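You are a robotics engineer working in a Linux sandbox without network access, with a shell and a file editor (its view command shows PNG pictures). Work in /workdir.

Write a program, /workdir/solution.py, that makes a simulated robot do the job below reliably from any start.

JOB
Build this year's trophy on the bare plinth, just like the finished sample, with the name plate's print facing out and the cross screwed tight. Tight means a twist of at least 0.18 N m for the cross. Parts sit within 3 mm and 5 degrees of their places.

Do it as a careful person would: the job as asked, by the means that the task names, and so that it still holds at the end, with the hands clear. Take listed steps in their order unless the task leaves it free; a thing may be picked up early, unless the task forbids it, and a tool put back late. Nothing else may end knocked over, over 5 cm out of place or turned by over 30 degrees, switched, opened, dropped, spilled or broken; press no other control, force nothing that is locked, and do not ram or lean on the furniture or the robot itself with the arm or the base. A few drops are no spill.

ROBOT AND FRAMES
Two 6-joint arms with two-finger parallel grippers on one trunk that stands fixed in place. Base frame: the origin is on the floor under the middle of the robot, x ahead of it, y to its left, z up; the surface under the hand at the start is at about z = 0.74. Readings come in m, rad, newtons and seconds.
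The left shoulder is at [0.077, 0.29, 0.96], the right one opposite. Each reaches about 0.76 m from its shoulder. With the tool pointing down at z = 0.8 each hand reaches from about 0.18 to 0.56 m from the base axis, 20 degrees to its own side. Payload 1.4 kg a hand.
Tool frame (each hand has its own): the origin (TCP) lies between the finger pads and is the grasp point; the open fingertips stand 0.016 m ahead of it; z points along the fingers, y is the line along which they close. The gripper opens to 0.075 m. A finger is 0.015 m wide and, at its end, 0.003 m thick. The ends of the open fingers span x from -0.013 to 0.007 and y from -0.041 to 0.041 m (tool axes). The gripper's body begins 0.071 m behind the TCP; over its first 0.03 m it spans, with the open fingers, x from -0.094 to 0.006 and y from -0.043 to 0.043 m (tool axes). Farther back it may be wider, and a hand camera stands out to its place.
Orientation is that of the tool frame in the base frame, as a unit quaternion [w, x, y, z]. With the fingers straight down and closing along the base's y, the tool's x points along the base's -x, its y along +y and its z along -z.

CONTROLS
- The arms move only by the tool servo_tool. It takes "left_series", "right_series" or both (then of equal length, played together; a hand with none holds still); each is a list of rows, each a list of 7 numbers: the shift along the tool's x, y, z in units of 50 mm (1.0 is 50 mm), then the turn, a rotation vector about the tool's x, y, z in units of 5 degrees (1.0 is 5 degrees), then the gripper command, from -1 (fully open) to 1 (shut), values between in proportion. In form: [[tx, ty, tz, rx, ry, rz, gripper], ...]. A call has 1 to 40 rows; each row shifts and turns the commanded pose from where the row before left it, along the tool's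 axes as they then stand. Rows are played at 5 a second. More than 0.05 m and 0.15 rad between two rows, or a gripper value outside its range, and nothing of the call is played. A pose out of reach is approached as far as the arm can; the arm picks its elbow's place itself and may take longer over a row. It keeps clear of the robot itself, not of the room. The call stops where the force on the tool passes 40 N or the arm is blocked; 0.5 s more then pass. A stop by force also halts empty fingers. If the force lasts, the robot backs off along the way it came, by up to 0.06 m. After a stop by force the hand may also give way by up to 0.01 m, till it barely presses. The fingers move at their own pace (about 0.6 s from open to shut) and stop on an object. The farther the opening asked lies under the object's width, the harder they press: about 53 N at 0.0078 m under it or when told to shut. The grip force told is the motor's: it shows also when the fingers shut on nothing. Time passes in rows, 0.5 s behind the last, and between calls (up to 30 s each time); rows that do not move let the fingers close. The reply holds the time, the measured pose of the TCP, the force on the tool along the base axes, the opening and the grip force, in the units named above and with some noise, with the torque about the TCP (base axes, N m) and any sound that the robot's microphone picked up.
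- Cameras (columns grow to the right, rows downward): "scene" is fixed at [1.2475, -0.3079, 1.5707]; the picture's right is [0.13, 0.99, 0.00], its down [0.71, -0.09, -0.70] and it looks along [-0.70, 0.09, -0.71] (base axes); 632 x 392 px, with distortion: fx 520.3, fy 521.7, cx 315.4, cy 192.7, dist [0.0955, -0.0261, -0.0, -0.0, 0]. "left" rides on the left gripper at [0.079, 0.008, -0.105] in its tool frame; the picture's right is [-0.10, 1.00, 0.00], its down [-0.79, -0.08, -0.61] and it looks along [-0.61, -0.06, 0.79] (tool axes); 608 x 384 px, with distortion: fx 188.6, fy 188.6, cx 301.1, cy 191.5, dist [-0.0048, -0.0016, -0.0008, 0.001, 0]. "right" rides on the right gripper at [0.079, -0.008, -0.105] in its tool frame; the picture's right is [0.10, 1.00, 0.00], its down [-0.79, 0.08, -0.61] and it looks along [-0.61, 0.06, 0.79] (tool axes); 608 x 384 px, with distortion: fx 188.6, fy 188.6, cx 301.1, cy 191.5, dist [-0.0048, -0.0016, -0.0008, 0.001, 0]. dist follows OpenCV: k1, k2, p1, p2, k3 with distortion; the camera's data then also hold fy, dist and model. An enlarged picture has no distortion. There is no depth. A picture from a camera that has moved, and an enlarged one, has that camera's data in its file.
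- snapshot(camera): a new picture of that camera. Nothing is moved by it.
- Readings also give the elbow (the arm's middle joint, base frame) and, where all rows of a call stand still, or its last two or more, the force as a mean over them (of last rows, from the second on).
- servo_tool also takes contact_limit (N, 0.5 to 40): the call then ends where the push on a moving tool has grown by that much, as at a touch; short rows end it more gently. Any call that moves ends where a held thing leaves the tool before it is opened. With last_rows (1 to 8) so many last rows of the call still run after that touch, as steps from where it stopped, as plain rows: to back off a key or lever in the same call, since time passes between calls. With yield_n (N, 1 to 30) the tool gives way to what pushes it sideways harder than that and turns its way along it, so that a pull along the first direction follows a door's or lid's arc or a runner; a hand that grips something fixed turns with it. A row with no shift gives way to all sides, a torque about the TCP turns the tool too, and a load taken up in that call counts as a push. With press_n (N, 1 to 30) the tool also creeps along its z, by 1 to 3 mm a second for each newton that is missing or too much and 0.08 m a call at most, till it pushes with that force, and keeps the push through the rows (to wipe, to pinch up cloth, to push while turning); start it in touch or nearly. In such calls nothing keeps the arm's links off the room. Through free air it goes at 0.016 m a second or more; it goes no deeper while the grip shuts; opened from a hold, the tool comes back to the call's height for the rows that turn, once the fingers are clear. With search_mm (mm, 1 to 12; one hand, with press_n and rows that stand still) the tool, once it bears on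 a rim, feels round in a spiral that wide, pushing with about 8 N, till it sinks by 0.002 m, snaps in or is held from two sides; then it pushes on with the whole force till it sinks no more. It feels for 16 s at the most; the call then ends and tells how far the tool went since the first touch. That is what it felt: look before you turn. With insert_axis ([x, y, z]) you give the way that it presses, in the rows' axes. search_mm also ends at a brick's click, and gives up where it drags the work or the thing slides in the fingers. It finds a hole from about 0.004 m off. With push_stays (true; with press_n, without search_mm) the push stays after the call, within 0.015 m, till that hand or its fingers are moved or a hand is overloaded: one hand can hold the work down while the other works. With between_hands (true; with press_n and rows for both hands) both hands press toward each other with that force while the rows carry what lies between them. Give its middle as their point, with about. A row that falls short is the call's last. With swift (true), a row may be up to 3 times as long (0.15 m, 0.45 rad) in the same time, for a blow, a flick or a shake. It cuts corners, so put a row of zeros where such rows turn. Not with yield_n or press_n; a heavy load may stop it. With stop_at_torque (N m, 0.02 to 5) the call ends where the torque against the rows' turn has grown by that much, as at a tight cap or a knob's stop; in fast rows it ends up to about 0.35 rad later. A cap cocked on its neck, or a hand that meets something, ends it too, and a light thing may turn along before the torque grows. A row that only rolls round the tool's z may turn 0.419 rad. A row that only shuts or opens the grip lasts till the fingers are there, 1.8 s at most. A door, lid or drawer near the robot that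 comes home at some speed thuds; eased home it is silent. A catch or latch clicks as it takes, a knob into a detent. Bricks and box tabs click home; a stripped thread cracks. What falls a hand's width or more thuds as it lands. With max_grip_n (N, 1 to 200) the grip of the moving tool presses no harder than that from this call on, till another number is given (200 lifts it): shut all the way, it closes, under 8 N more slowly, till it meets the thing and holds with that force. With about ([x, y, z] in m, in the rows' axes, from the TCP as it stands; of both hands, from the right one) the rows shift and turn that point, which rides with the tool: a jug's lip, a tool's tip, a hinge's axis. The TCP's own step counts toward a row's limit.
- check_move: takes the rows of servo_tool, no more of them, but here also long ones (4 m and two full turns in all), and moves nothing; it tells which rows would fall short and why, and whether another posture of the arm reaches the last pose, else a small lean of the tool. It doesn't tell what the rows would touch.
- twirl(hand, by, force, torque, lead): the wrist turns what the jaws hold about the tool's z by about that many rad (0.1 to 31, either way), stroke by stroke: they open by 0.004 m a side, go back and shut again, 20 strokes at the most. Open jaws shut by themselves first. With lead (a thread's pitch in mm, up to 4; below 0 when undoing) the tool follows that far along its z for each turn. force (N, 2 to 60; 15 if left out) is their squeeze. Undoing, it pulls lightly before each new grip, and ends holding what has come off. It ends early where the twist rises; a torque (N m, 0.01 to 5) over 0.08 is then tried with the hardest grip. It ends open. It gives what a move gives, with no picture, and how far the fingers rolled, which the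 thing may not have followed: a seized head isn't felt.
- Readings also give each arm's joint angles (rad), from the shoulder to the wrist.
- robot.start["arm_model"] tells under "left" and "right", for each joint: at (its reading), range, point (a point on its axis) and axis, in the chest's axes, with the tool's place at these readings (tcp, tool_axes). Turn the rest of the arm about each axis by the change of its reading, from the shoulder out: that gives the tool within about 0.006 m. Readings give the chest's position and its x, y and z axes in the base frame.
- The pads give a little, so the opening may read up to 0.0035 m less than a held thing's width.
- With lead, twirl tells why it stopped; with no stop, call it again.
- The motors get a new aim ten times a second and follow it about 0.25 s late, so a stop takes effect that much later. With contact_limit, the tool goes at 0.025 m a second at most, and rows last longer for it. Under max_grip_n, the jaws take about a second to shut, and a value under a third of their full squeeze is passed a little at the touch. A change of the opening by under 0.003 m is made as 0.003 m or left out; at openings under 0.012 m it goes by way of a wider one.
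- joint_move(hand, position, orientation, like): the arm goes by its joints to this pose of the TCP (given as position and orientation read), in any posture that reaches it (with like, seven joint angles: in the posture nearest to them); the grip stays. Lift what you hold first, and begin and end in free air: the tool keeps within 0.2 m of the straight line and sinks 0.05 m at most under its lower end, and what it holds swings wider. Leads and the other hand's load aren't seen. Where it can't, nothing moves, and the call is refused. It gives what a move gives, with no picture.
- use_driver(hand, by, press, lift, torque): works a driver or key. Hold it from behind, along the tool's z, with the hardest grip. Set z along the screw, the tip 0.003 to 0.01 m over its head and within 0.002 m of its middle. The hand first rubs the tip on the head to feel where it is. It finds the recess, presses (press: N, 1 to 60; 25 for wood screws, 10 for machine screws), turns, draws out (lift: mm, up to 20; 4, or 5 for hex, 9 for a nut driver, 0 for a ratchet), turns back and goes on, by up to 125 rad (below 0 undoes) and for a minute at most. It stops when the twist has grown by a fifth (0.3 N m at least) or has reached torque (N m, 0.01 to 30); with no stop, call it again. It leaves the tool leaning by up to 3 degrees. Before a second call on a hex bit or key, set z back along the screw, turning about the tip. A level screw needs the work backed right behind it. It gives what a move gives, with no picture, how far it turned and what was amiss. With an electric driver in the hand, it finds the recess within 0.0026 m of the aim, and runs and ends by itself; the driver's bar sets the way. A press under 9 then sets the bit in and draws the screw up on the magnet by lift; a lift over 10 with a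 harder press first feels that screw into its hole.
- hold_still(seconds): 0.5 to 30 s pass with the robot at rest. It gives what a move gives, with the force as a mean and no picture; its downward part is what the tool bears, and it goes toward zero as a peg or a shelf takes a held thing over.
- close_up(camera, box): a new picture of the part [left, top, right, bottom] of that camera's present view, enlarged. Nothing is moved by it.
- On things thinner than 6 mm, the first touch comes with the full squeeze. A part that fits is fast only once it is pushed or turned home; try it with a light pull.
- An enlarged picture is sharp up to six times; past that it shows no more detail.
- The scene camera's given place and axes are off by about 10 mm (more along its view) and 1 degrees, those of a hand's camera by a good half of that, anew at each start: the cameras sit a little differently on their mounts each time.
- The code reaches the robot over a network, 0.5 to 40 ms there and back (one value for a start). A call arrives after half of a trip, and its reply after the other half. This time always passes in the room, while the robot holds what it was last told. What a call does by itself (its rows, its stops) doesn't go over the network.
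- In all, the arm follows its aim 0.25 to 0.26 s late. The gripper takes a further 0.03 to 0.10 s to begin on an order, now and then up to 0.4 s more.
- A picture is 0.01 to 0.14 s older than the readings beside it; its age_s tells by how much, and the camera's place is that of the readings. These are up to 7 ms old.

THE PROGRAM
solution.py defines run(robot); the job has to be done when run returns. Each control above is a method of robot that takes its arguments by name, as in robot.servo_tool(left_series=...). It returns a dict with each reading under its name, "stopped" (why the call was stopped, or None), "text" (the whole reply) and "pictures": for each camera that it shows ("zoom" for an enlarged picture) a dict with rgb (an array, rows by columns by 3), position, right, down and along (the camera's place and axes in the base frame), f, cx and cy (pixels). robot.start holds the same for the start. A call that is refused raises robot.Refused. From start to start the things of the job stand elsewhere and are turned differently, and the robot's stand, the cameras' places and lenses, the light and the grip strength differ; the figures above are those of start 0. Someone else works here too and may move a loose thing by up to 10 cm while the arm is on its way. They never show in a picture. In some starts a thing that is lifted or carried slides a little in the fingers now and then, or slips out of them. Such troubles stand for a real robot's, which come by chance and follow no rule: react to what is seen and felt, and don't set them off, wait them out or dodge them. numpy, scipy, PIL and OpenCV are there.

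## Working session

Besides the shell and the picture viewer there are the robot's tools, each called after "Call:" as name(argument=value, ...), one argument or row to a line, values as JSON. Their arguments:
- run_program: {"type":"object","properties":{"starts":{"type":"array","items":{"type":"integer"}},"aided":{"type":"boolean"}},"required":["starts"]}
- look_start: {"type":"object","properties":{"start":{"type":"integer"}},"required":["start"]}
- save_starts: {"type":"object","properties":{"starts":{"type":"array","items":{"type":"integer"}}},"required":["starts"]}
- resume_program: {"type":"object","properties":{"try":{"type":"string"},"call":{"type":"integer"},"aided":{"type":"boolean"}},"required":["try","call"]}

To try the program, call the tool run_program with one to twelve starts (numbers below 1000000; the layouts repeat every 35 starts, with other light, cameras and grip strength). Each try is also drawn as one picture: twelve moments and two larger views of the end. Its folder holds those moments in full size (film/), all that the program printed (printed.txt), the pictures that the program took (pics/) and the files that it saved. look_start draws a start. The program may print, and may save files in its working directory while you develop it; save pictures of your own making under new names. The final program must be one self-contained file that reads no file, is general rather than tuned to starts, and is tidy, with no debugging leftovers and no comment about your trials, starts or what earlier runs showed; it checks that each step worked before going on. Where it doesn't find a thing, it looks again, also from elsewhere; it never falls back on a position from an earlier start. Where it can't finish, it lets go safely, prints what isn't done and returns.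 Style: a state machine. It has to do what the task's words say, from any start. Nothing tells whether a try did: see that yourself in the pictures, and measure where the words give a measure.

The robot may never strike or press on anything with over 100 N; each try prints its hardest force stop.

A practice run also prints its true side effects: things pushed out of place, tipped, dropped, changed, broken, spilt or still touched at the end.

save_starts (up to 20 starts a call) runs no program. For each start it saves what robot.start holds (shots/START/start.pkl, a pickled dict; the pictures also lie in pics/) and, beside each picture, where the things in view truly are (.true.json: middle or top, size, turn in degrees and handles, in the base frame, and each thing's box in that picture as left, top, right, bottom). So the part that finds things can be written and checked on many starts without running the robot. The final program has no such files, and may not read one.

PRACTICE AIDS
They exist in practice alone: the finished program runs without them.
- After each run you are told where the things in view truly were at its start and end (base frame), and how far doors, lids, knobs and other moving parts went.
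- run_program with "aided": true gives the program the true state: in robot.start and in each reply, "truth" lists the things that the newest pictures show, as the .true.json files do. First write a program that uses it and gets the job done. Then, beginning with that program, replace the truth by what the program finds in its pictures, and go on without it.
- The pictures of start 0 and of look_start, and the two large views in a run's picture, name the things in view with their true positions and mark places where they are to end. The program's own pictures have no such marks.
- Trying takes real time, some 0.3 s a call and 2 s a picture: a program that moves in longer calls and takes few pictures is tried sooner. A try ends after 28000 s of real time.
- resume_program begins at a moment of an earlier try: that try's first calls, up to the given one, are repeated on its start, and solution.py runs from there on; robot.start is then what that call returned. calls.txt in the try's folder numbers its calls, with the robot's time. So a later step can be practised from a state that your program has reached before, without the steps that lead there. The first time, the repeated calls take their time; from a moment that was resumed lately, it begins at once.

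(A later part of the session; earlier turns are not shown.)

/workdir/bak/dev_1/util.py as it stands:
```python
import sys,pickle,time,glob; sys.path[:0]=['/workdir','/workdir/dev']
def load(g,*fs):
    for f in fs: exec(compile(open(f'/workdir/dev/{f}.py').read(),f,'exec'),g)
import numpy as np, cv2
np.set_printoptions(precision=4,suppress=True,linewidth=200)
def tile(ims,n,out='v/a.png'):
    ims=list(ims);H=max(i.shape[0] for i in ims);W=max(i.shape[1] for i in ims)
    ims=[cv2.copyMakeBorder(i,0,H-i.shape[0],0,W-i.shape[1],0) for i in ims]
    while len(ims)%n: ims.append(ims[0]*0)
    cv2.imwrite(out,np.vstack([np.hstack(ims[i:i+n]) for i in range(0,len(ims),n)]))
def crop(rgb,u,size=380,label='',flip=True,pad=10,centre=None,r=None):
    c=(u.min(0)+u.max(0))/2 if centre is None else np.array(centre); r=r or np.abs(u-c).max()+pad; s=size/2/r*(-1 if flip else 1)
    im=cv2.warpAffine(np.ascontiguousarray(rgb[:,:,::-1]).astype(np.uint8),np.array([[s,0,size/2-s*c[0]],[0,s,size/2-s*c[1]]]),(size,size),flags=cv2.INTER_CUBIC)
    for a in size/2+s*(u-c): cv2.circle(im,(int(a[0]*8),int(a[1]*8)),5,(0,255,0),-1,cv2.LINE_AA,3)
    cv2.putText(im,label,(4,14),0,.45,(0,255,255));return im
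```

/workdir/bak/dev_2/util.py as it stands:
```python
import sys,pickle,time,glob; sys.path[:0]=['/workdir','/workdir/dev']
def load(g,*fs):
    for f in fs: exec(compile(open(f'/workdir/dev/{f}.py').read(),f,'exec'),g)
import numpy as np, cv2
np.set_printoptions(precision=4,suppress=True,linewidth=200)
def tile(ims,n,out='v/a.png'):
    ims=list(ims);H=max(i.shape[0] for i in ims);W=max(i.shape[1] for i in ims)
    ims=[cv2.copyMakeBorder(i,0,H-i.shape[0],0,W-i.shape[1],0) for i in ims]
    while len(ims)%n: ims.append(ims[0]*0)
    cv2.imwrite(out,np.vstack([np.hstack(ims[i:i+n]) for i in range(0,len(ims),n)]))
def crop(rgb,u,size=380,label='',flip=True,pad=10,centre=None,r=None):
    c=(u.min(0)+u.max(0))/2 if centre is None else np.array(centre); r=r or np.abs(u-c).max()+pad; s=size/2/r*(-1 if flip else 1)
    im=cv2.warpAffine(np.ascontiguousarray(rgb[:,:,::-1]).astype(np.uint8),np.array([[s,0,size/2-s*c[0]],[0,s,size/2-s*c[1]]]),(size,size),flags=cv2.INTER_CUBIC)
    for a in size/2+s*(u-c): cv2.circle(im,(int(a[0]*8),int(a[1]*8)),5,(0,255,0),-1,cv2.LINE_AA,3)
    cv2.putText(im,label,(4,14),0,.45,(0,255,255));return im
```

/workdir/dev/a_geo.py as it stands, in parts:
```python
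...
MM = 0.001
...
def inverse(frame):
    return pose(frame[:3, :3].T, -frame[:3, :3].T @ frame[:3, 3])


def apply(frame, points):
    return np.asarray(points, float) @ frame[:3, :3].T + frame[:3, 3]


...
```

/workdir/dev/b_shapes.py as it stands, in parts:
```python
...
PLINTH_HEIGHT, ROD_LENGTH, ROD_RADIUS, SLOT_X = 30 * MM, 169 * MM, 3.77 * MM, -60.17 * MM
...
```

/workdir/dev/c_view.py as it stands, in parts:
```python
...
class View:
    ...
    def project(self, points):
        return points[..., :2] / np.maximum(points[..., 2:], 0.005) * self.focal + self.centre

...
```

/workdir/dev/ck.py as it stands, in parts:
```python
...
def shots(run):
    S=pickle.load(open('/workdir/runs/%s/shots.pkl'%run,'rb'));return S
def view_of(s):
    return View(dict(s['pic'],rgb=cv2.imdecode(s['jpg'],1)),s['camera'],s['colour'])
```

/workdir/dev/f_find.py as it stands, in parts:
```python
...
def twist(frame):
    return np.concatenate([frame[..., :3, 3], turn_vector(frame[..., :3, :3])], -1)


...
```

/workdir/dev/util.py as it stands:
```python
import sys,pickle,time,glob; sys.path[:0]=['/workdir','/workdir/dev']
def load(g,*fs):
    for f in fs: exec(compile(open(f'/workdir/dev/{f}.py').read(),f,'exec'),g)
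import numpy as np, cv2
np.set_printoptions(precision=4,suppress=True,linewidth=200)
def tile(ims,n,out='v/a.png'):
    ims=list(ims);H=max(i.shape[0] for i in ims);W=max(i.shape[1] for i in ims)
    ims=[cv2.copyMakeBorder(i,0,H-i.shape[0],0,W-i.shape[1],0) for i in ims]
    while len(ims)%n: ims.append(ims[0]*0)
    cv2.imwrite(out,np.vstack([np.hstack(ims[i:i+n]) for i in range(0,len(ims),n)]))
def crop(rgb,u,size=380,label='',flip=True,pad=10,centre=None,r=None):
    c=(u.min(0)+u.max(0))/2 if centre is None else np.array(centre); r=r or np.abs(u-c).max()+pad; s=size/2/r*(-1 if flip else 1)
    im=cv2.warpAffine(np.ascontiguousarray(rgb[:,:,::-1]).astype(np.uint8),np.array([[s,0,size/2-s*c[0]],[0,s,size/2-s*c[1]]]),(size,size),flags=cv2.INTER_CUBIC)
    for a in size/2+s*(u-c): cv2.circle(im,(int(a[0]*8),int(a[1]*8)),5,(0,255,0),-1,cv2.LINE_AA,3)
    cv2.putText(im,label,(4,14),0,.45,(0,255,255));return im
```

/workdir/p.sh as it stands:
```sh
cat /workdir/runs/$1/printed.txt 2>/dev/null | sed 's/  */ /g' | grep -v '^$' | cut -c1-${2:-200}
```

```bash
cd /workdir && cat dev/g_plan.py
```

```text
# ---------------------------------------------------------------- the table, and ways to take things

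TABLE = 0.74
TALLEST = 0.25              # nothing on the table stands higher than this
GRID = np.mgrid[0.14:0.87:0.04, -0.72:0.73:0.04].reshape(2, -1).T       # places at which the table is looked at
POST_OPENING = 26 * MM      # lets the fingers swing freely about the top of the cross
APPROACH = 0.045            # the hand comes straight down from this far above a grasp


def footprint(points):
    """The least upright box around some points."""
    (x, y), (length, width), degrees = cv2.minAreaRect(np.float32(points[:, :2]) * 1000)
    return prism(x * MM, y * MM, points[:, 2].max(), length * MM, width * MM, degrees * DEG)


def solid(shape, frame):
    """The obstacle that a thing makes."""
    points = apply(frame, shape.points)
    if (isinstance(shape, TurnedPart) or shape is CROSS) and abs(frame[2, 2]) > 0.95:
        return prism(*frame[:2, 3], points[:, 2].max(), radius=shape.radius)
    return footprint(points)


class Bench:
    """What is known of the table and the things on it."""

    def __init__(self):
        self.table = TABLE
        self.bare = np.zeros(len(GRID), bool)       # where the table's top has been seen
        self.plinth = self.sample = None
        self.plinth_lost = False
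        self.loose = {}                             # poses of the things that lie on the table
        self.last_seen = {}                         # their last known poses, which outlast a loss
        self.built = []                             # names of the things that are in place on the plinth
        self.holder_empty = False
        self.clutter = []                           # obstacles for whatever else was seen

    def enter(self, name, frame):
        self.loose[name] = self.last_seen[name] = frame
        self.clutter = [thing for thing in self.clutter if distances([thing], frame[:3, 3]) > 0.005]

    def add_clutter(self, obstacle):
        """Of two estimates of one thing, the lower one is kept."""
        same = [thing for thing in self.clutter if np.linalg.norm(thing[:2] - obstacle[:2]) < 0.025]
        self.clutter = [thing for thing in self.clutter if np.linalg.norm(thing[:2] - obstacle[:2]) >= 0.025]
        self.clutter.append(min(same + [obstacle], key=lambda thing: thing[2]))

    @property
    def grid(self):
        return np.c_[GRID, np.full(len(GRID), self.table)]

    def room(self):
        """The table, and walls to either side beyond which there may be anything."""
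        sides = np.r_[GRID[self.bare, 1], -0.62, 0.5]
        return [prism(0.5, 0, self.table, 1.4, 3.0), prism(0.5, sides.min() - 0.5, 2.0, 2.0, 1.0),
                prism(0.5, sides.max() + 0.5, 2.0, 2.0, 1.0)]

    def unknown(self):
        """The obstacles while it is not known what stands where."""
        return self.obstacles() + [prism(0.8, 0, self.table + TALLEST, 0.9, 3.0), prism(0.5, 0, self.table + 0.06, 1.0, 3.0)]

    def covers(self, camera, name, place):
        """The other things that stand between a camera and a place, in the camera's frame."""
        solids = [apply(frame, AT_REST[other].points) for other, frame in self.loose.items() if other != name]
        solids += [apply(self.plinth, np.vstack(placed(other))) for other in self.built
                   if other != name and (name not in self.built or other == "name plate")]
        if name not in self.built:
            solids += [apply(self.plinth, piece) for piece in PLINTH_BLOCK + ROD]
        solids = [apply(inverse(camera), points) for points in solids]
        return [points for points in solids if points[:, 2].min() > 0.005
                and np.linalg.norm(points.mean(0)) < np.linalg.norm(place - camera[:3, 3])]

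    def trophies(self, without=()):
        """The obstacles that the plinth, what is built on it and the sample make."""
        found = []
        for plinth, names in ((self.plinth, set(self.built) - set(without)), (self.sample, SHAPES)):
            if plinth is not None:
                found += [footprint(apply(plinth, PLINTH_POINTS))]
                found += [solid(SHAPES[name], plinth @ goal_on_plinth(name)) for name in names]
        if self.plinth is not None and "rod" not in without:
            found.append(prism(*apply(self.plinth, ROD_LENGTH * UP), radius=ROD_RADIUS))
        return found

    def things(self, without=()):
        return (self.clutter + self.trophies(without)
                + [solid(AT_REST[name], frame) for name, frame in self.loose.items() if name not in without])

    def obstacles(self, without=()):
        return self.room() + self.things(without)

    def free_spots(self, name):
        near = cdist(GRID, GRID) < 0.06
        return self.grid[(near @ self.bare.astype(int) >= 7) & (distances(self.things([name]), self.grid) > 0.05)]


def pinching(point, floor, heading, lean):
    """The tool's pose with its pads over a point and its lowest corner at a height."""
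    axes = leaning(heading, lean)
    position = point - axes @ PAD_POINT
    position[2] = floor - np.min(FINGER_CORNERS @ axes[2])
    return pose(axes, position)


def heading_of(tool):
    return wrap(bearing(tool[:3, 1]) - np.pi / 2)


def lean_of(tool):
    return float(np.arctan2(-tool[2, 0], -tool[2, 2]))


def carrying(frame, hold, heading):
    """The tool's pose that holds a thing at a pose, turned about the thing's upright to give a heading."""
    swing = heading - heading_of(frame @ inverse(hold))
    return pose(turn(swing * UP) @ frame[:3, :3], frame[:3, 3]) @ inverse(hold)


def outward_of(arm, frame):
    return bearing(frame[:3, 3] - arm.linkage.base)


def workable(arm, tools, lifts, slack=0.07):
    """For each tool pose: does the arm reach it at all these heights above it?"""
    lifted = np.stack([shifted(np.array(tools), lift * UP) for lift in lifts], 1)
    return arm.linkage.slack(arm.posture(lifted)).min(1) > slack


def grasp_choices(name, frame, outward):
    """Families of tool poses that take a resting thing: the opening that they need, and each pose with its cost."""
    place, leans = frame[:3, 3], np.arange(-24, 58, 3) * DEG

    def family(point, floor, headings, best_lean, weight, extra=0.0):
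        return [(pinching(point, floor, heading, lean), weight * abs(lean - best_lean * DEG) + abs(wrap(heading - outward)) + extra)
                for lean in leans for heading in headings]

    if name == "name plate":
        ahead = bearing(frame[:3, 0]) + np.array([0, np.pi])
        return [(WIDEST, family(place, place[2] + 18 * MM, ahead, 39, 4) + family(place, place[2] + 27 * MM, ahead, 39, 4, 2)),
                (0.022, family(place, place[2] + 20 * MM, ahead + np.pi / 2, 24, 2, 1))]
    if name == "cross":
        along = bearing(frame[:3, 2]) + np.array([0, np.pi])
        bar, middle = apply(frame, [26 * MM * UP, CROSS.middle])
        return [(0.048, family(bar, bar[2] - 4.5 * MM, along, -6, 4)),
                (0.058, family(middle, bar[2] - 4.5 * MM, along + np.pi / 2, 30, 2, 1))]
    part = STACK[name]
    return [(min(WIDEST, part.width + 0.016), family(place, place[2] + part.pinch, outward + np.arange(-135, 136, 15) * DEG, 44, 6))]


def deliverable(arm, bench, name, holds, opening):
    """For each way of holding a thing: can the arm bring it to its place on the plinth?"""
    if name == "name plate":
        tools = bench.plinth @ goal_on_plinth(name) @ np.linalg.inv(holds)
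        good = workable(arm, tools, (0, 0.05))
        for lift in (0, 0.03):
            postures = arm.posture(shifted(tools[good], lift * UP))
            good[good] = arm.clearance(postures, bench.obstacles([name]), opening, alone=True) > 0.006
        return good
    tip = bench.plinth @ pose(None, ROD_LENGTH * UP)
    tools = [carrying(tip, hold, outward_of(arm, tip)) for hold in holds]
    steep = np.array([lean_of(tool) > (60 if name == "cross" else 33) * DEG and abs(tool[2, 1]) < 0.3 for tool in tools])
    return steep & workable(arm, tools, (0.04, 0, -0.01) if name == "cross" else (0.04, 0, -0.05))


Grasp = namedtuple("Grasp", "cost arm hold opening direct")


def plan_grasps(arms, bench, name, frame):
    """The ways to take a thing, the best first. Those that lead straight to its place come before all others."""
    grasps, things, shape = [], bench.things([name]) + bench.room()[1:], SHAPES[name]
    marks = apply(frame, (shape.middle + shape.corners) / 2)
    for arm in arms:
        for opening, choices in grasp_choices(name, frame, outward_of(arm, frame)):
            tools, costs = map(np.array, zip(*choices))
            keep = workable(arm, tools, (0, APPROACH))
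            if not keep.any():
                continue
            tools, holds, postures = tools[keep], np.linalg.inv(tools[keep]) @ frame, arm.posture(tools[keep])
            gaps = np.minimum(*(arm.clearance(arm.posture(shifted(tools, lift * UP)), things, opening, alone=True)
                                for lift in (0, APPROACH)))
            heights = arm.clearance(postures, bench.room()[:1], opening, alone=True)
            hidden = sum(weight * ~arm.sees(arm.posture(shifted(tools, lift * UP)), marks, things, opening, True).all(1)
                         for lift, weight in ((APPROACH, 4), (0.004, 2)))
            direct = deliverable(arm, bench, name, holds, opening)
            reach = np.linalg.norm(frame[:2, 3] - arm.linkage.base[:2])
            costs = costs[keep] + np.maximum(0.02 - gaps, 0) * 250 + hidden + 3 * reach + 20 * ~direct
            grasps += [Grasp(costs[index], arm, holds[index], opening, direct[index])
                       for index in np.flatnonzero((gaps > 0.003) & (heights > 0.0005) & (direct | (name != "name plate")))]
    return sorted(grasps, key=lambda grasp: grasp.cost)


def plan_relay(arm, bench, name, hold, lay):
    """A pose on free table in which the arm can leave a thing lying as it lay, for a better grasp."""
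    shape, arms = SHAPES[name], (arm, arm.other)
    rest = resting(shape, lay[:3, :3])
    frames = np.array([standing(*spot, yaw) @ rest for spot in bench.free_spots(name) for yaw in np.arange(0, 360, 20) * DEG]
                      ).reshape(-1, 4, 4)
    frames = frames[workable(arm, frames @ inverse(hold), (0, APPROACH), 0.12)]
    gaps = arm.clearance(arm.posture(frames @ inverse(hold)), bench.things([name]) + bench.room()[1:], arm.opening + 0.016, True)
    frames, gaps = frames[gaps > 0.015], gaps[gaps > 0.015]
    costs = [min(6 * abs(np.linalg.norm(frame[:2, 3] - each.linkage.base[:2]) - 0.42)
                 + np.hypot(*frame[:2, 2]) * abs(wrap(bearing(frame[:3, 2]) - outward_of(each, frame))) for each in arms)
             + 0.5 * abs(wrap(heading_of(frame @ inverse(hold)) - outward_of(arm, frame))) - 50 * min(gap, 0.04)
             for frame, gap in zip(frames, gaps)]
    trials = [(grasp.cost, index) for index in np.argsort(costs)[:10]
              for grasp in plan_grasps(arms, bench, name, frames[index])[:1]]
    if not trials:
        raise Trouble("there is no free place to put the %s" % name)
    return frames[min(trials)[1]]


def turning_grip(cross, heading, lean, lift=0.0):
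    """The tool's pose on the top of the cross as it stands on the rod."""
    return pinching(cross[:3, 3], cross[2, 3] + 33 * MM + lift, heading, lean)


def plan_strokes(arms, bench, cross):
    """The arm, the lean and the range of headings that leave most room for quarter turns of the cross."""
    best = []
    for arm, lean in ((arm, lean) for arm in arms for lean in np.array([55, 62, 69]) * DEG):
        headings = outward_of(arm, cross) + np.arange(-70, 71, 5) * DEG
        postures = arm.posture(np.array([turning_grip(cross, heading, lean) for heading in headings]))
        gaps = arm.clearance(postures, bench.obstacles(SHAPES), POST_OPENING, alone=True)
        room = np.minimum(np.minimum(2 * arm.linkage.slack(postures), 0.3), np.nan_to_num(gaps) * 25)
        best += [(room[low:low + 21].min() - 0.002 * abs(low - 4) - 0.3 * (lean - 55 * DEG), arm, lean, headings[low:low + 21])
                 for low in range(9)]
    room, *choice = max(best, key=lambda choice: choice[0])
    if room < -0.08:
        raise Trouble("neither arm can turn the cross")
    return choice


def plan_hold_down(arm, bench, sweep):
    """The pose in which a shut hand bears on the plinth, clear of the other arm's postures."""
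    points = apply(bench.plinth, block((-8, -35), (-46, 46), (0,)))
    choices = [(pinching(point, point[2], outward_of(arm, bench.plinth) + aside, lean), abs(lean - 0.6) + abs(aside) / 2 + index // 2)
               for index, point in enumerate(points) for lean in np.arange(20, 61, 5) * DEG for aside in np.arange(-70, 71, 10) * DEG]
    tools, costs = map(np.array, zip(*choices))
    keep = workable(arm, tools, (0, APPROACH))
    gaps = np.inf
    for lift in (0.012, APPROACH):
        postures = arm.posture(shifted(tools[keep], lift * UP))
        gaps = np.minimum(gaps, np.minimum(arm.clearance(postures, bench.obstacles(), 0.0, alone=True) + 0.01,
                                           arm.apart(postures, arm.other, sweep, 0.0)))
    if not np.any(gaps > 0.012):
        raise Trouble("the %s hand has no room to hold the plinth down" % arm.side)
    return tools[keep][np.argmin(costs[keep] - 200 * np.minimum(gaps, 0.021))]
```

```bash
cd /workdir && for s in 0 12; do echo "--- $s"; sh p.sh 038_start$s 150 | sed -n '/PICK name plate/,$p' | grep -v "==\|survey" | head -70; done
```

```text
--- 0
119[42] pick name plate right 39.00 -5.22 1.63 0.07
126[44] measure name plate 0.87 0.99 [-0.6 -2.6 -0.3 0. -4.4 2.3]
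129[45] measure name plate 0.73 0.98 [ 0.5 0.5 -0.3 10.9 0.4 45. ]
160[45] settle -1
161[45] closed 68.90 70.23
 weigh name plate model 0.56 J3,J4: [-0.66 0.66]
179[46] measure name plate 0.99 0.91 [ -0.1 0. 0.8 1.7 -79. -40.1]
182[47] measure name plate 0.98 0.95 [-0. -0.1 -0.1 -0. 11.6 0.9]
183[48] slot 0.98 1.00 miss [-3. 3. 38.8 -1.9 12. 11.4]
186[49] slot 0.98 0.97 miss [-0. -1.6 8.7 -1.7 6.1 -2.4]
190[49] settle 4
191[50] slot 0.99 0.90 miss [-0.8 0. 2.2 3.5 19.6 4.8]
194[51] slot 0.98 0.90 miss [ 0.6 1. -0.9 5.7 13.5 1.9]
Trouble in INSERT_PLATE: the name plate did not go into its slot
199[52] measure name plate 0.99 0.95 [ 0.2 0. 0. -0.2 -4.5 0.3]
204[53] measure name plate 0.98 0.95 [ 0. -0. -0. -0.8 1.7 -2.1]
205[54] slot 1.00 1.00 miss [ 1.1 1.7 38.5 -1.4 -5.2 6.6]
208[55] slot 0.94 0.98 miss [ 0.2 0.5 8.9 6.6 0.9 -0.8]
231[55] settle 23
232[56] slot 1.00 0.92 miss [-0.6 -0.6 3.4 -1.8 18.3 1.7]
235[57] slot 1.00 0.86 miss [ 0.2 0.5 -2.9 1. 16.8 1.4]
Trouble in INSERT_PLATE: the name plate did not go into its slot
240[58] measure name plate 0.97 0.94 [ 0.3 0. 0. -1.2 -8.5 -2.3]
245[59] measure name plate 0.97 0.95 [-0. -0. 0. -0.6 -1.8 -1.5]
246[60] slot 0.98 1.00 miss [-1. 0.3 37.4 -4.6 2. 9.4]
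249[61] slot 0.94 0.99 miss [-0.4 1.3 8.9 6.8 -1. 4.9]
257[61] settle 8
258[62] slot 1.00 0.92 miss [-0.1 0.3 3.2 -1.7 10.9 -1. ]
261[63] slot 0.98 0.90 miss [ 0.8 1.4 -0.2 -0. 11.8 -3.9]
Trouble in INSERT_PLATE: the name plate did not go into its slot
266[64] measure name plate 0.97 0.94 [ 0.5 0. -0. -1.2 -10.3 -1.2]
271[65] measure name plate 0.97 0.95 [-0.1 -0. 0. -0.4 -3.1 -1.2]
272[66] slot 1.00 1.00 miss [-0.4 1.5 39. 3.7 -4.6 9.1]
275[67] slot 0.97 0.99 miss [-1. -0.2 8.7 -1.9 1.3 -0. ]
278[67] settle 3
279[68] slot 0.96 0.91 miss [-0.6 -0. 3.1 -4.4 15.2 -0.1]
282[69] slot 0.99 0.87 miss [ 0.2 0.6 -1.6 -4.1 15.9 0. ]
Trouble in INSERT_PLATE: the name plate did not go into its slot
287[70] measure name plate 0.98 0.94 [ 0.1 0.1 0.2 -1.9 -18.7 -4.8]
292[71] measure name plate 0.97 0.95 [ 0.1 -0.1 -0.1 -0.1 4.3 -0.8]
293[72] slot 1.00 1.00 miss [ 1.7 3.5 40.8 2.4 5.3 9.9]
296[73] slot 0.91 0.99 miss [ 0.3 1.3 9.9 3.6 -0.9 3.8]
308[73] settle 12
309[74] slot 0.89 0.91 miss [ -3.1 -0.2 3.6 -9.4 15.1 -14.5]
325[74] settle 16
326[75] slot 0.88 0.91 miss [ -0.2 -0. 1.9 -25.7 5.6 -45.5]
357[75] settle -1
358[76] slot 0.70 0.91 miss [ -0.3 1. 2.7 -43.5 10.4 -4.7]
367[76] settle 9
368[77] slot 0.89 0.93 miss [ -0.3 -0.3 2. -17.8 -3.9 -26.6]
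375[77] settle 7
376[78] slot 0.77 0.92 miss [ -1.5 0. 2.7 -20.1 -2.6 -29.9]
382[78] settle 6
383[79] slot 0.69 0.92 miss [ -2.3 -0.2 3.2 -12.8 7.9 -20.6]
410[79] settle 27
411[80] slot 0.63 0.93 miss [ -0.5 0.6 2.2 -10.8 5.9 -16.3]
415[80] settle 4
Trouble in INSERT_PLATE: the name plate did not come to rest over its slot
420[81] measure name plate 0.55 0.92 [ 5.2 -0.1 -0.8 -24.6 15.2 46.1]
425[82] measure name plate 0.98 0.94 [ 3.2 -0. -0.8 15. -34.4 106.1]
426[83] slot 1.00 1.00 miss [ 4.4 2.1 37.6 17. -34.7 116.9]
429[84] slot 0.90 0.99 miss [ 0.6 0.3 10.6 1.7 -2.9 8. ]
431[84] settle 2
432[85] slot 0.90 0.92 miss [-2.4 1. 4.6 0.9 8.8 1.2]
454[85] settle 22
455[86] slot 0.99 0.93 miss [ 2.3 -0. 3.1 -6.1 -9.5 -4.7]
472[86] settle 17
473[87] slot 0.91 0.91 miss [ -2.6 -0.2 3.3 -12.2 8.7 -19.8]
478[87] settle 5
479[88] slot 0.83 0.92 miss [ -1.9 0.1 2.9 -22.2 6.4 -37.8]
--- 12
126[45] pick name plate right 39.00 7.76 1.09 0.07
131[47] measure name plate 0.89 0.99 [ 0.2 -1.8 1.8 2. -3.9 4.1]
134[48] measure name plate 0.72 0.99 [-0.5 0. 0.1 -0.7 6.6 -0.7]
146[48] settle 12
147[48] closed 69.00 70.03
 weigh name plate model 0.56 J3,J4: [-0.59 1.07]
165[49] measure name plate 0.95 0.87 [ 0.6 0. 0.3 8.5 -64.1 14.2]
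168[50] measure name plate 0.99 0.92 [-0.2 -0.1 0.1 -1.9 -7.4 -1.7]
169[51] slot 1.00 1.00 miss [ 1.2 4. 43.6 3.4 -16.5 2.4]
172[52] slot 0.98 0.99 miss [-1.1 -0.1 8.9 -1.6 4.7 2.1]
175[52] settle 3
176[53] slot 0.96 0.90 miss [ 0.2 -0.5 3. -5.8 7.7 3. ]
179[54] slot 1.00 0.86 miss [ 0.5 0.4 -1.8 -5.5 13.5 0.7]
Trouble in INSERT_PLATE: the name plate did not go into its slot
184[55] measure name plate 0.97 0.91 [ -0.1 0.1 0.2 -0.8 -16.2 -2.4]
189[56] measure name plate 0.98 0.92 [ 0.1 -0.1 -0.1 -0.5 5. -0.5]
190[57] slot 1.00 1.00 miss [ 1.7 4.2 40.1 4.7 2.3 3.8]
193[58] slot 0.98 0.95 miss [-0.3 -0.9 7.6 -4.6 4.1 3.9]
196[58] settle 3
197[59] slot 0.97 0.90 miss [ 0.1 0.3 3.3 0.6 10.8 -3.3]
200[60] slot 0.99 0.84 miss [ 0.1 0.2 -1. 0.6 15.6 -3.9]
Trouble in INSERT_PLATE: the name plate did not go into its slot
205[61] measure name plate 0.98 0.91 [ 0. 0.1 0.1 -1.4 -14.1 -4.1]
210[62] measure name plate 0.97 0.92 [ 0.1 -0.1 -0.1 -0.3 4.3 0.3]
211[63] slot 1.00 1.00 miss [ 1.1 1.2 38.4 -1.9 3.5 0.7]
214[64] slot 0.96 0.97 miss [ 1.1 1.1 8.9 1.2 -1.7 0.3]
245[64] settle -1
246[65] slot 0.89 0.91 miss [-1.1 0.6 4.2 -3.1 38.1 -4. ]
258[65] settle 12
259[66] slot 0.96 0.89 miss [ 0.6 0.7 1.5 -9.9 -1.5 -20.2]
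290[66] settle -1
291[67] slot 0.91 0.89 miss [ -0.5 0.9 1.8 -21.9 8.7 -10.9]
322[67] settle -1
323[68] slot 0.82 0.90 miss [ 0.6 0.3 2.9 -18.4 15.3 -19.4]
354[68] settle -1
355[69] slot 0.73 0.89 miss [ -2.1 1.7 3. -22.5 42.4 -25.3]
386[69] settle -1
387[70] slot 0.78 0.90 miss [ 0.3 -1. 1.5 -11.5 4.9 -15.4]
406[70] settle 19
407[71] slot 0.80 0.89 miss [ -0.6 0.1 2. -16.7 15.4 -23.2]
438[71] settle -1
Trouble in INSERT_PLATE: the name plate did not come to rest over its slot
443[72] measure name plate 0.99 0.96 [ 2. -0.6 0.1 7.3 -77.2 114.9]
448[73] measure name plate 0.99 0.93 [ 0. -0. -0. 2.2 -1.3 4.6]
449[74] slot 1.00 1.00 miss [ 2.7 2.3 42.4 5.9 -4.8 13. ]
452[75] slot 0.96 0.97 miss [ 0.6 -1. 8.9 -7.4 -4.1 -0.2]
456[75] settle 4
457[76] slot 1.00 0.88 miss [ -1. 1.2 2.6 -12.6 40.7 -22.9]
472[76] settle 15
473[77] slot 0.89 0.88 miss [-1.6 0.3 2.8 4.9 16.6 7.7]
484[77] settle 11
485[78] slot 1.00 0.92 miss [ 2.7 -0.7 3.2 5.3 -21.3 -0.7]
489[78] settle 4
490[79] slot 0.98 0.89 miss [-0.6 0.7 2.2 16.8 -3.8 8.6]
493[80] slot 1.00 0.85 miss [-0.2 1.4 -1. 15.6 -1.2 0.8]
Trouble in INSERT_PLATE: the name plate did not go into its slot
498[81] measure name plate 0.97 0.92 [ 0.1 0. 0.1 3.2 -14.5 10. ]
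503[82] measure name plate 0.99 0.92 [ 0. -0.1 -0. -0.5 0.4 -0.6]
504[83] slot 1.00 0.99 miss [ 2.9 3.2 41.9 5.9 -9.4 3.6]
507[84] slot 0.96 0.97 miss [ 0.5 2.4 9.6 5.8 -0.8 2.8]
510[84] settle 3
511[85] slot 0.98 0.90 miss [ 0.3 -0.7 3.1 -9.8 12.9 0.5]
514[86] slot 1.00 0.90 miss [ 0.7 0.7 -0.9 -6.8 16.3 -0.9]
Trouble in INSERT_PLATE: the name plate did not go into its slot
519[87] measure name plate 0.98 0.91 [ 0.1 0.1 0.2 0.1 -15.7 -0.5]
524[88] measure name plate 0.97 0.92 [ 0.2 -0.1 -0.2 -0.7 7.2 -0.4]
525[89] slot 1.00 1.00 miss [ 1. 0.9 39.7 -2.4 4.3 3.5]
528[90] slot 0.98 0.98 miss [ 0.7 0.2 9.8 -0.2 -8.3 -2.7]
541[90] settle 13
542[91] slot 0.99 0.90 miss [ -0.6 0.4 1.6 -4. 11.5 -11.3]
```

```bash
cd /workdir && cat sh.py dev/ck.py && S=.8 N=2 python3 sh.py runs/038_start12 idx 59:61 && sed -n 195,202p runs/038_start12/calls.txt | cut -c1-600
```

```text
import sys;sys.path[:0]=['/workdir/dev']
from util import *
load(globals(),'a_geo','b_shapes','c_view')
# sh.py run idx... : overlay of stored fits
r=sorted(glob.glob('runs/%s*'%sys.argv[1]))[-1] if '/' not in sys.argv[1] else sys.argv[1]
S=pickle.load(open(r+'/shots.pkl','rb'));ims=[]
import os;sc=float(os.environ.get('S',.8))
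idx=[j for a in sys.argv[2:] for j in (range(int(a.split(':')[0]),int(a.split(':')[1])+1) if ':' in a else [int(a)])]
for i in idx:
    s=S[i];rgb=cv2.imdecode(s['jpg'],1);v=View(dict(s['pic'],rgb=rgb));im=np.ascontiguousarray(rgb[:,:,::-1])
    for k,(pcs,G) in enumerate(s['fits']):
        for u in v.project(apply(G,outline(v,pcs,G,spacing=6)[0])): cv2.circle(im,(int(u[0]*8),int(u[1]*8)),7,[(0,255,0),(255,255,0),(255,0,255)][k%3],-1,cv2.LINE_AA,3)
    im=cv2.resize(im[::-1,::-1],None,fx=sc,fy=sc,interpolation=cv2.INTER_AREA);cv2.putText(im,'%d %s %s'%(i,s['side'],(s['notes'] or [''])[0][:30]),(4,14),0,.45,(0,255,255));ims.append(im)
tile(ims,int(os.environ.get('N',4)))
import sys,glob,time
sys.path[:0]=['/workdir','/workdir/dev']
for f in 'a_geo b_shapes c_view d_body e_arm f_find g_plan h_sight i_job x_truth x_dev'.split(): exec(compile(open('/workdir/dev/%s.py'%f).read(),f,'exec'),globals())
def ck(run,call):
    return restore(sorted(glob.glob('/workdir/runs/%s/ck_%04d*'%(run,call)),key=os.path.getmtime)[-1],None)
def shots(run):
    S=pickle.load(open('/workdir/runs/%s/shots.pkl'%run,'rb'));return S
def view_of(s):
    return View(dict(s['pic'],rgb=cv2.imdecode(s['jpg'],1)),s['camera'],s['colour'])Traceback (most recent call last):
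  File "/workdir/sh.py", line 8, in <module>
    idx=[j for a in sys.argv[2:] for j in (range(int(a.split(':')[0]),int(a.split(':')[1])+1) if ':' in a else [int(a)])]
                                                                                                                ~~~^^^
ValueError: invalid literal for int() with base 10: 'idx'
```

```bash
cd /workdir && S=1 N=2 python3 sh.py runs/038_start12 59:60 && sed -n 195,202p runs/038_start12/calls.txt | cut -c1-400
```

```text
195 239.8 s servo_tool
196 240.5 s servo_tool
197 240.5 s close_up
198 243.3 s servo_tool
199 244.0 s servo_tool
200 244.0 s close_up
201 245.5 s servo_tool
202 246.2 s joint_move
```

View /workdir/v/a.png

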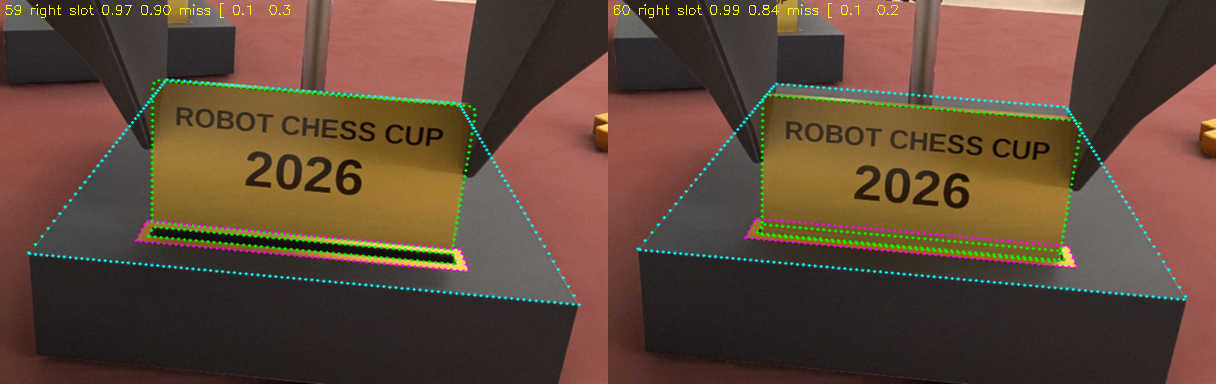

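```bash
cd /workdir && cat > dev/t47.py <<'E'
from ck import *
from util import tile
ims=[]
for run,idx in (('038_start12',(59,60,54)),('038_start31',(73,74,59))):
    S=shots(run)
    for i in idx:
        s=S[i];rgb=cv2.imdecode(s['jpg'],1);v=view_of(s);G=s['fits'][1][1]
        row=[]
        for y in (0.036,-0.036):
            u=v.project(apply(G,[SLOT_X,y,0.0])).astype(int)
            c=rgb[u[1]-22:u[1]+22,u[0]-30:u[0]+30][::-1,::-1,::-1]
            row.append(cv2.resize(c,None,fx=5,fy=5,interpolation=cv2.INTER_CUBIC))
        im=np.ascontiguousarray(np.hstack(row));cv2.putText(im,'%s %d %s'%(run[4:],i,s['notes'][0][14:50]),(4,14),0,.45,(0,255,255));ims.append(im)
        print(i,(twist(inverse(G)@inverse(s['camera'])@s['camera']@s['mount']@np.eye(4))*0)[0], (inverse(G)@inverse(s['mount']))[:3,3]/MM, (s['camera']@inverse(s['mount']))[:3,3]/MM)
tile([ims[i] for i in (0,3,1,4,2,5)],2)
E
OMP_NUM_THREADS=1 python3 dev/t47.py
```

```text
59 -0.0 [-63.4073   0.7866  38.4032] [410.2129  76.1508 806.289 ]
60 -0.0 [-63.4834   0.6127  34.2298] [410.1947  75.6173 802.0925]
54 -0.0 [-63.2954   1.0497  33.4485] [410.6314  76.2518 801.1778]
73 -0.0 [-63.1736   1.1526  39.1255] [363.9927 -70.3071 810.2167]
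74 -0.0 [-63.1127   1.1725  31.656 ] [364.421  -70.1196 802.7753]
59 -0.0 [-64.581    1.2135  34.9066] [363.1735 -70.2988 806.1371]
```

View /workdir/v/a.png

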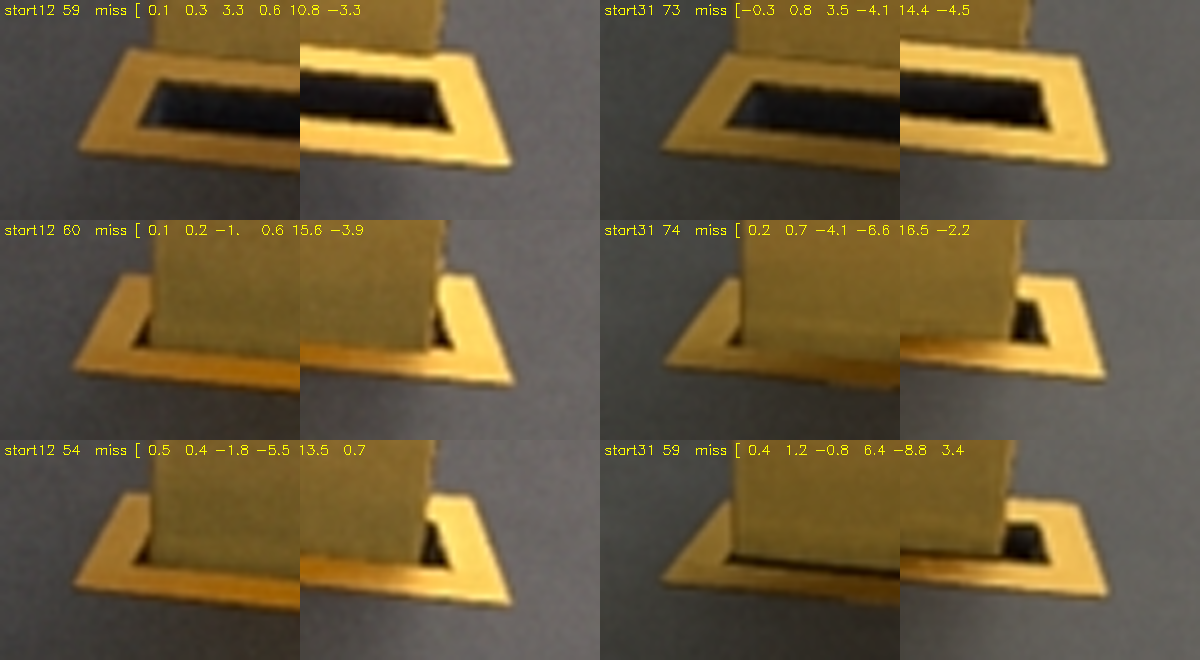

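```bash
cd /workdir && S=.5 N=4 python3 sh.py runs/038_start31 39 40 41 42 211 212 227 228 236 237 238 239 && sh p.sh 038_start15 150 | sed -n '/PICK medium ring/,$p' | grep -v "== " | head -24; sh p.sh 038_start15 150 | grep -B12 -A3 "truth" | cut -c1-130
```

```text
383[95] pick medium ring right -3.00 3.31 28.73 0.05
389[96] gone medium ring
395[98] identify [('medium ring', 0.5), ('small ring', 0.25)]
395[98] clutter [ 0.2 -0.04 0.79 0.03 0.01 1.43 0. ]
395[98] survey right [ 0.13 -0.23 1.1 ] 992.00 7 [[0.1967923102453908, -0.04205476552388626]]
401[100] identify [('medium ring', 0.79)]
401[100] survey left [0.16 0.19 1.1 ] 234.65 8 
401[100] pick medium ring right -3.00 3.57 29.20 0.05
407[101] gone medium ring
413[103] identify [('medium ring', 0.92)]
413[103] survey left [0.19 0.14 1.07] 1013.00 8 
413[103] pick medium ring right -3.00 3.34 28.95 0.05
419[104] gone medium ring
425[106] identify [('small ring', 0.22)]
425[106] clutter [ 0.2 -0.04 0.79 0.01 0.02 0.04 0. ]
425[106] survey right [ 0.11 -0.23 1.1 ] 1058.00 7 [[0.19840053123955478, -0.04258934201145395]]
431[108] identify [('medium ring', 0.91), ('cross', 0.25)]
431[108] survey left [0.17 0.24 1.08] 137.90 8 
431[108] pick medium ring right -3.00 3.15 28.70 0.05
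437[109] gone medium ring
443[111] identify [('neck', 0.21)]
443[111] clutter [ 0.2 -0.05 0.79 0.02 0.01 1.28 0. ]
443[111] survey left [0.11 0.13 1.11] 1042.00 7 [[0.20030536909087426, -0.04257391429054799]]
449[113] identify [('medium ring', 0.94), ('small ring', 0.3)]
119[45] settle 4
120[45] closed 69.00 70.29
 weigh name plate model 0.56 J3,J4: [-1.23 1.28]
137[45] == ROUTE name plate
138[46] measure name plate 1.00 0.99 [-0.3 0.3 -0.4 2.9 -1.9 -1.8]
138[46] == INSERT_PLATE name plate
141[47] measure name plate 1.00 0.93 [-0.4 -0. 0.3 -2. -2.5 -1.5]
142[48] slot 1.00 1.00 miss [-2.3 2.9 41.1 -6.4 1.4 3.7]
145[49] slot 1.00 0.98 miss [0.9 0.2 9.4 0.1 3.9 0.7]
161[49] settle 16
162[50] slot 1.00 0.93 miss [ 0. -0.1 2.7 -6.1 18.5 -4.5]
165[51] slot 1.00 0.89 miss [-0.5 0. -7.5 -9.1 21.6 -3.5]
 truth [([0.318, 0.04, 0.778], -90.0, 0), ([0.37, 0.04, 0.84], -90.0, 0)]
171[51] == VERIFY name plate
172[52] plinth 0.99 [-0.96 -1.21 -1.71 -0.16 3.65 -2.22]
173[53] measure name plate 0.60 0.86 [ 0.3 0.1 -0.2 3.2 0.9 1.8]
```

View /workdir/v/a.png

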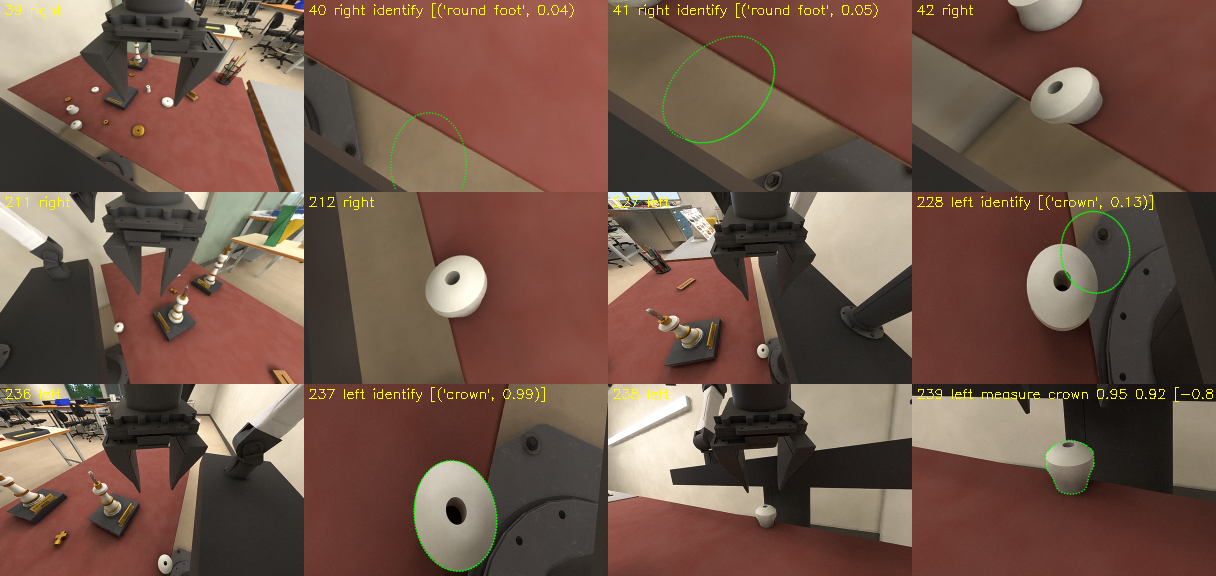

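```bash
cd /workdir && cat dev/c_view.py
```

```text
# ---------------------------------------------------------------- pictures

class View:
    """An enlarged (distortion-free) picture, its lens and its material maps."""

    def __init__(self, picture, camera=None, table_colour=None):
        self.camera = camera
        self.rgb = picture["rgb"].astype(np.float32)
        self.height, self.width = self.rgb.shape[:2]
        self.focal = picture["f"]
        self.centre = np.array([picture["cx"], picture["cy"]])
        logs = np.log(cv2.GaussianBlur(self.rgb, (0, 0), 0.9) + 6.0)
        green, blue, light = logs[..., 1] - logs[..., 0], logs[..., 2] - logs[..., 1], logs[..., 1]
        reddish = (green < -0.42) & (blue > -0.5) & (logs[..., 0] > 3.7)
        if reddish.mean() > 0.15 or table_colour is None:
            table_colour = [float(np.median(m[reddish])) for m in (green, blue, light)] if reddish.any() \
                else [-0.68, -0.12, 4.2]
        self.table_colour = table_colour
        green, blue, light = (m - c for m, c in zip((green, blue, light), table_colour))
        brass, yellow = ramp(-blue, 0.25, 0.55), ramp(-blue, 0.14, 0.26)
        grey = ramp(green, 0.17, 0.37) * (1 - brass)
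        bright = ramp(light, 0.15, 0.45)
        self.maps = {"brass": brass, "yellow": yellow, "grey": grey, "white": grey * ramp(light, 0.0, 0.3),
                     "dark": np.maximum(grey * (1 - bright), ramp(-light, 0.45, 0.8)),
                     "table": (1 - yellow) * (1 - grey)}

    def project(self, points):
        return points[..., :2] / np.maximum(points[..., 2:], 0.005) * self.focal + self.centre

    def ray(self, pixel):
        return np.r_[(np.asarray(pixel) - self.centre) / self.focal, 1.0]

    def on_plane(self, pixel, height):
        """Where the ray through a pixel meets a level plane; far away if it does not."""
        ray = self.camera[:3, :3] @ self.ray(pixel)
        return self.camera[:3, 3] + ray * (height - self.camera[2, 3]) / min(ray[2], -0.02)

    def contains(self, pixels, margin=0.0):
        return np.all((pixels > margin) & (pixels < [self.width - 1 - margin, self.height - 1 - margin]), axis=-1)

    def across(self, image, pixels, normals, offsets):
        """Samples of an image along the normals through the pixels."""
        at = (pixels[:, None] + offsets[None, :, None] * normals[:, None]).astype(np.float32)
        return cv2.remap(image, at[..., 0], at[..., 1], cv2.INTER_LINEAR, borderMode=cv2.BORDER_REPLICATE)

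    def material_edges(self, pixels, normals, material, reach):
        """Offsets at which a material ends along each normal, and how clearly it does."""
        band = int(np.clip(reach // 2, 2, 6))
        offsets = np.arange(-reach - band, reach + band) + 0.5
        sums = np.cumsum(np.pad(self.across(self.maps[material], pixels, normals, offsets), ((0, 0), (1, 0))), 1)
        step = (2 * sums[:, band:-band] - sums[:, :-2 * band] - sums[:, 2 * band:]) / band
        places = np.arange(-reach, reach + 1)
        best = np.argmax(step * (1 - 0.3 * np.abs(places) / reach), 1)
        return places[best].astype(float), step[np.arange(len(best)), best]

    def colour_edges(self, pixels, normals, reach):
        """Sub-pixel offsets of the strongest colour step along each normal, and its clarity."""
        offsets = np.arange(-reach - 2, reach + 2.01, 0.5)
        colours = self.across(self.rgb, pixels, normals, offsets)
        smooth = (colours[:, :-2] + colours[:, 1:-1] + colours[:, 2:]) / 3
        step = np.linalg.norm(smooth[:, 4:] - smooth[:, :-4], axis=2)
        places = offsets[3:-3]
        best = 1 + np.argmax((step * (1 - 0.4 * np.abs(places) / reach))[:, 1:-1], 1)
        before, peak, after = (step[np.arange(len(best)), best + k] for k in (-1, 0, 1))
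        fraction = np.clip((before - after) / np.minimum(2 * (before - 2 * peak + after), -1e-3), -1, 1)
        return places[best] + 0.5 * fraction, np.clip((peak - 4) / 16, 0, 1)


def ramp(values, low, high):
    return np.clip((values - low) / (high - low), 0, 1).astype(np.float32)


def hull_of(view, points):
    """Indices and pixels of the convex outline of camera-frame points, with its outward normals."""
    pixels = view.project(points)
    order = cv2.convexHull(pixels.astype(np.float32), returnPoints=False, clockwise=False).ravel()
    sides = np.roll(pixels[order], -1, 0) - pixels[order]
    lengths = np.maximum(np.linalg.norm(sides, axis=1), 1e-9)
    return order, pixels[order], np.c_[sides[:, 1], -sides[:, 0]] / lengths[:, None], lengths


def within(hull, pixels, margin=0.0):
    _, corners, normals, _ = hull
    return np.all(pixels @ normals.T - np.sum(corners * normals, 1) < margin, axis=1)


def outline(view, pieces, frame, covers=(), spacing=3.0):
    """Points on the visible silhouette of a union of convex pieces (in their own frame) and their normals.

    frame takes the pieces into the camera's frame; covers are pieces that hide them, already in that frame.
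    """
    hulls = [hull_of(view, apply(frame, piece)) for piece in pieces]
    points, normals, owners = [], [], []
    for index, (piece, (order, _, outward, lengths)) in enumerate(zip(pieces, hulls)):
        ends = np.cumsum(lengths)
        at = np.arange(0.5, ends[-1], max(spacing, ends[-1] / 600))
        side = np.searchsorted(ends, at)
        share = (1 - (ends[side] - at) / lengths[side])[:, None]
        points.append(piece[order[side]] * (1 - share) + piece[np.roll(order, -1)[side]] * share)
        normals.append(outward[side])
        owners.append(np.full(len(at), index))
    points, normals, owners = np.vstack(points), np.vstack(normals), np.concatenate(owners)
    pixels = view.project(apply(frame, points))
    keep = view.contains(pixels, 3)
    for index, hull in enumerate(hulls):
        keep &= (owners == index) | ~within(hull, pixels + 0.3 * normals)
    for cover in covers:
        keep &= ~within(hull_of(view, cover), pixels, 2 + view.focal * 0.004)
    return points[keep], normals[keep]


def blobs(mask, least):
    """The mask of each connected patch that has at least so many pixels."""
    count, labels, stats, _ = cv2.connectedComponentsWithStats(mask.astype(np.uint8))
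    return [labels == index for index in range(1, count) if stats[index, cv2.CC_STAT_AREA] >= least]


def grown(mask, by):
    size = 2 * abs(by) + 1
    return (cv2.dilate if by > 0 else cv2.erode)(mask.astype(np.uint8), np.ones((size, size), np.uint8)) > 0


def centroid(mask):
    moments = cv2.moments(mask.astype(np.uint8))
    return np.array([moments["m10"], moments["m01"]]) / max(moments["m00"], 1)


def silhouette(view, pieces, frame):
    mask = np.zeros((view.height, view.width), np.uint8)
    for piece in pieces:
        corners = np.clip(hull_of(view, apply(frame, piece))[1], -4000, 4000)
        cv2.fillConvexPoly(mask, np.round(corners * 8).astype(np.int32), 1, shift=3)
    return mask > 0


def sighted(view, features, frame, angle):
    """Swings a guessed pose about the camera, by at most an angle, to where its outline best meets its material.

    Returns how well it meets there, and that pose.
    """
    reach = int(np.clip(angle * view.focal, 4, 400))
    step = max(1, reach // 40)
    shifts = np.arange(-(reach // step), reach // step + 1)
    total = np.zeros((len(shifts), len(shifts)))
    for pieces, material in features:
        small = cv2.resize(view.maps[material], None, fx=1 / step, fy=1 / step, interpolation=cv2.INTER_AREA)
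        margin = len(shifts) // 2
        mask = np.zeros(np.array(small.shape) + 2 * margin, np.uint8)
        for piece in pieces:
            corners = np.clip(hull_of(view, apply(frame, piece))[1] / step + margin, -4000, 4000)
            cv2.fillConvexPoly(mask, np.round(corners * 8).astype(np.int32), 1, shift=3)
        ring = np.ones((7, 7), np.uint8)
        inner, outer = mask - cv2.erode(mask, ring), cv2.dilate(mask, ring) - mask
        template = (inner / max(inner.sum(), 1) - outer / max(outer.sum(), 1)).astype(np.float32)
        total += cv2.matchTemplate(np.pad(small - 0.5, 2 * margin), template, cv2.TM_CCORR)
    total *= 1 - 0.25 * np.hypot(*np.meshgrid(shifts, shifts)) * step / reach
    row, column = np.unravel_index(np.argmax(total), total.shape)
    middle = np.clip(view.project(apply(frame, np.vstack(features[0][0]).mean(0))), 0, [view.width, view.height])
    before, after = unit(view.ray(middle)), unit(view.ray(middle + step * shifts[[column, row]]))
    return total.max() / len(features), pose(turn(np.cross(before, after))) @ frame


class Fit:
    """A shape's pose in the camera's frame, fitted to the edges in one or more views from one place.

    features: (view, convex pieces, material or None, covers) for each outline that is to be matched.
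    spread: how far the guess may be off, along and about the shape's own axes.
    """

    def __init__(self, features, guess, spread, reaches=(24, 12, 6, -3, -2)):
        self.frame, self.support, self.error = guess, 0.0, np.inf
        self.covariance = np.diag(np.square(spread))
        change = np.zeros(6)
        for reach in reaches:
            matches = [self.match(*feature, reach) for feature in features]
            if sum(np.count_nonzero(match[-1] > 0.3) for match in matches) < 12:
                self.support = 0.0
                return
            for _ in range(4):
                slopes, misses, weights = (np.concatenate(part) for part in
                                           zip(*(self.linearise(*match) for match in matches)))
                scale = max(0.6, abs(reach) / 4)
                trust = weights / (1 + (misses / scale) ** 2) ** 2 / (2.5 * scale) ** 2
                information = (slopes.T * trust) @ slopes + np.diag(1 / np.square(spread))
                change += np.linalg.solve(information, (slopes.T * trust) @ misses - change / np.square(spread))
                self.frame = guess @ pose(turn(change[3:]), change[:3])
        self.covariance = np.linalg.inv(information)
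        close = (np.abs(misses) < 1.2) & (weights > 0.3)
        self.support = float(close.mean())
        self.error = float(np.sqrt(np.mean(misses[close] ** 2))) if close.any() else np.inf

    def match(self, view, pieces, material, covers, reach):
        """Positive reaches look for the end of the material, negative ones for the exact colour step."""
        points, normals = outline(view, pieces, self.frame, covers)
        pixels = view.project(apply(self.frame, points))
        if not len(points):
            offsets = weights = np.zeros(0)
        elif reach > 0 and material:
            offsets, weights = view.material_edges(pixels, normals, material, reach)
            weights = np.where(weights > 0.3, weights, 0.0)
        else:
            offsets, weights = view.colour_edges(pixels, normals, abs(reach))
        return view, points, normals, pixels + offsets[:, None] * normals, weights

    def linearise(self, view, points, normals, targets, weights):
        seen = apply(self.frame, points)
        depth = np.maximum(seen[:, 2:], 0.005)
        along = view.focal / depth * np.c_[normals, -np.sum(normals * seen[:, :2], 1) / depth[:, 0]]
        along = along @ self.frame[:3, :3]
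        return np.c_[along, np.cross(points, along)], np.sum((targets - view.project(seen)) * normals, 1), weights
```

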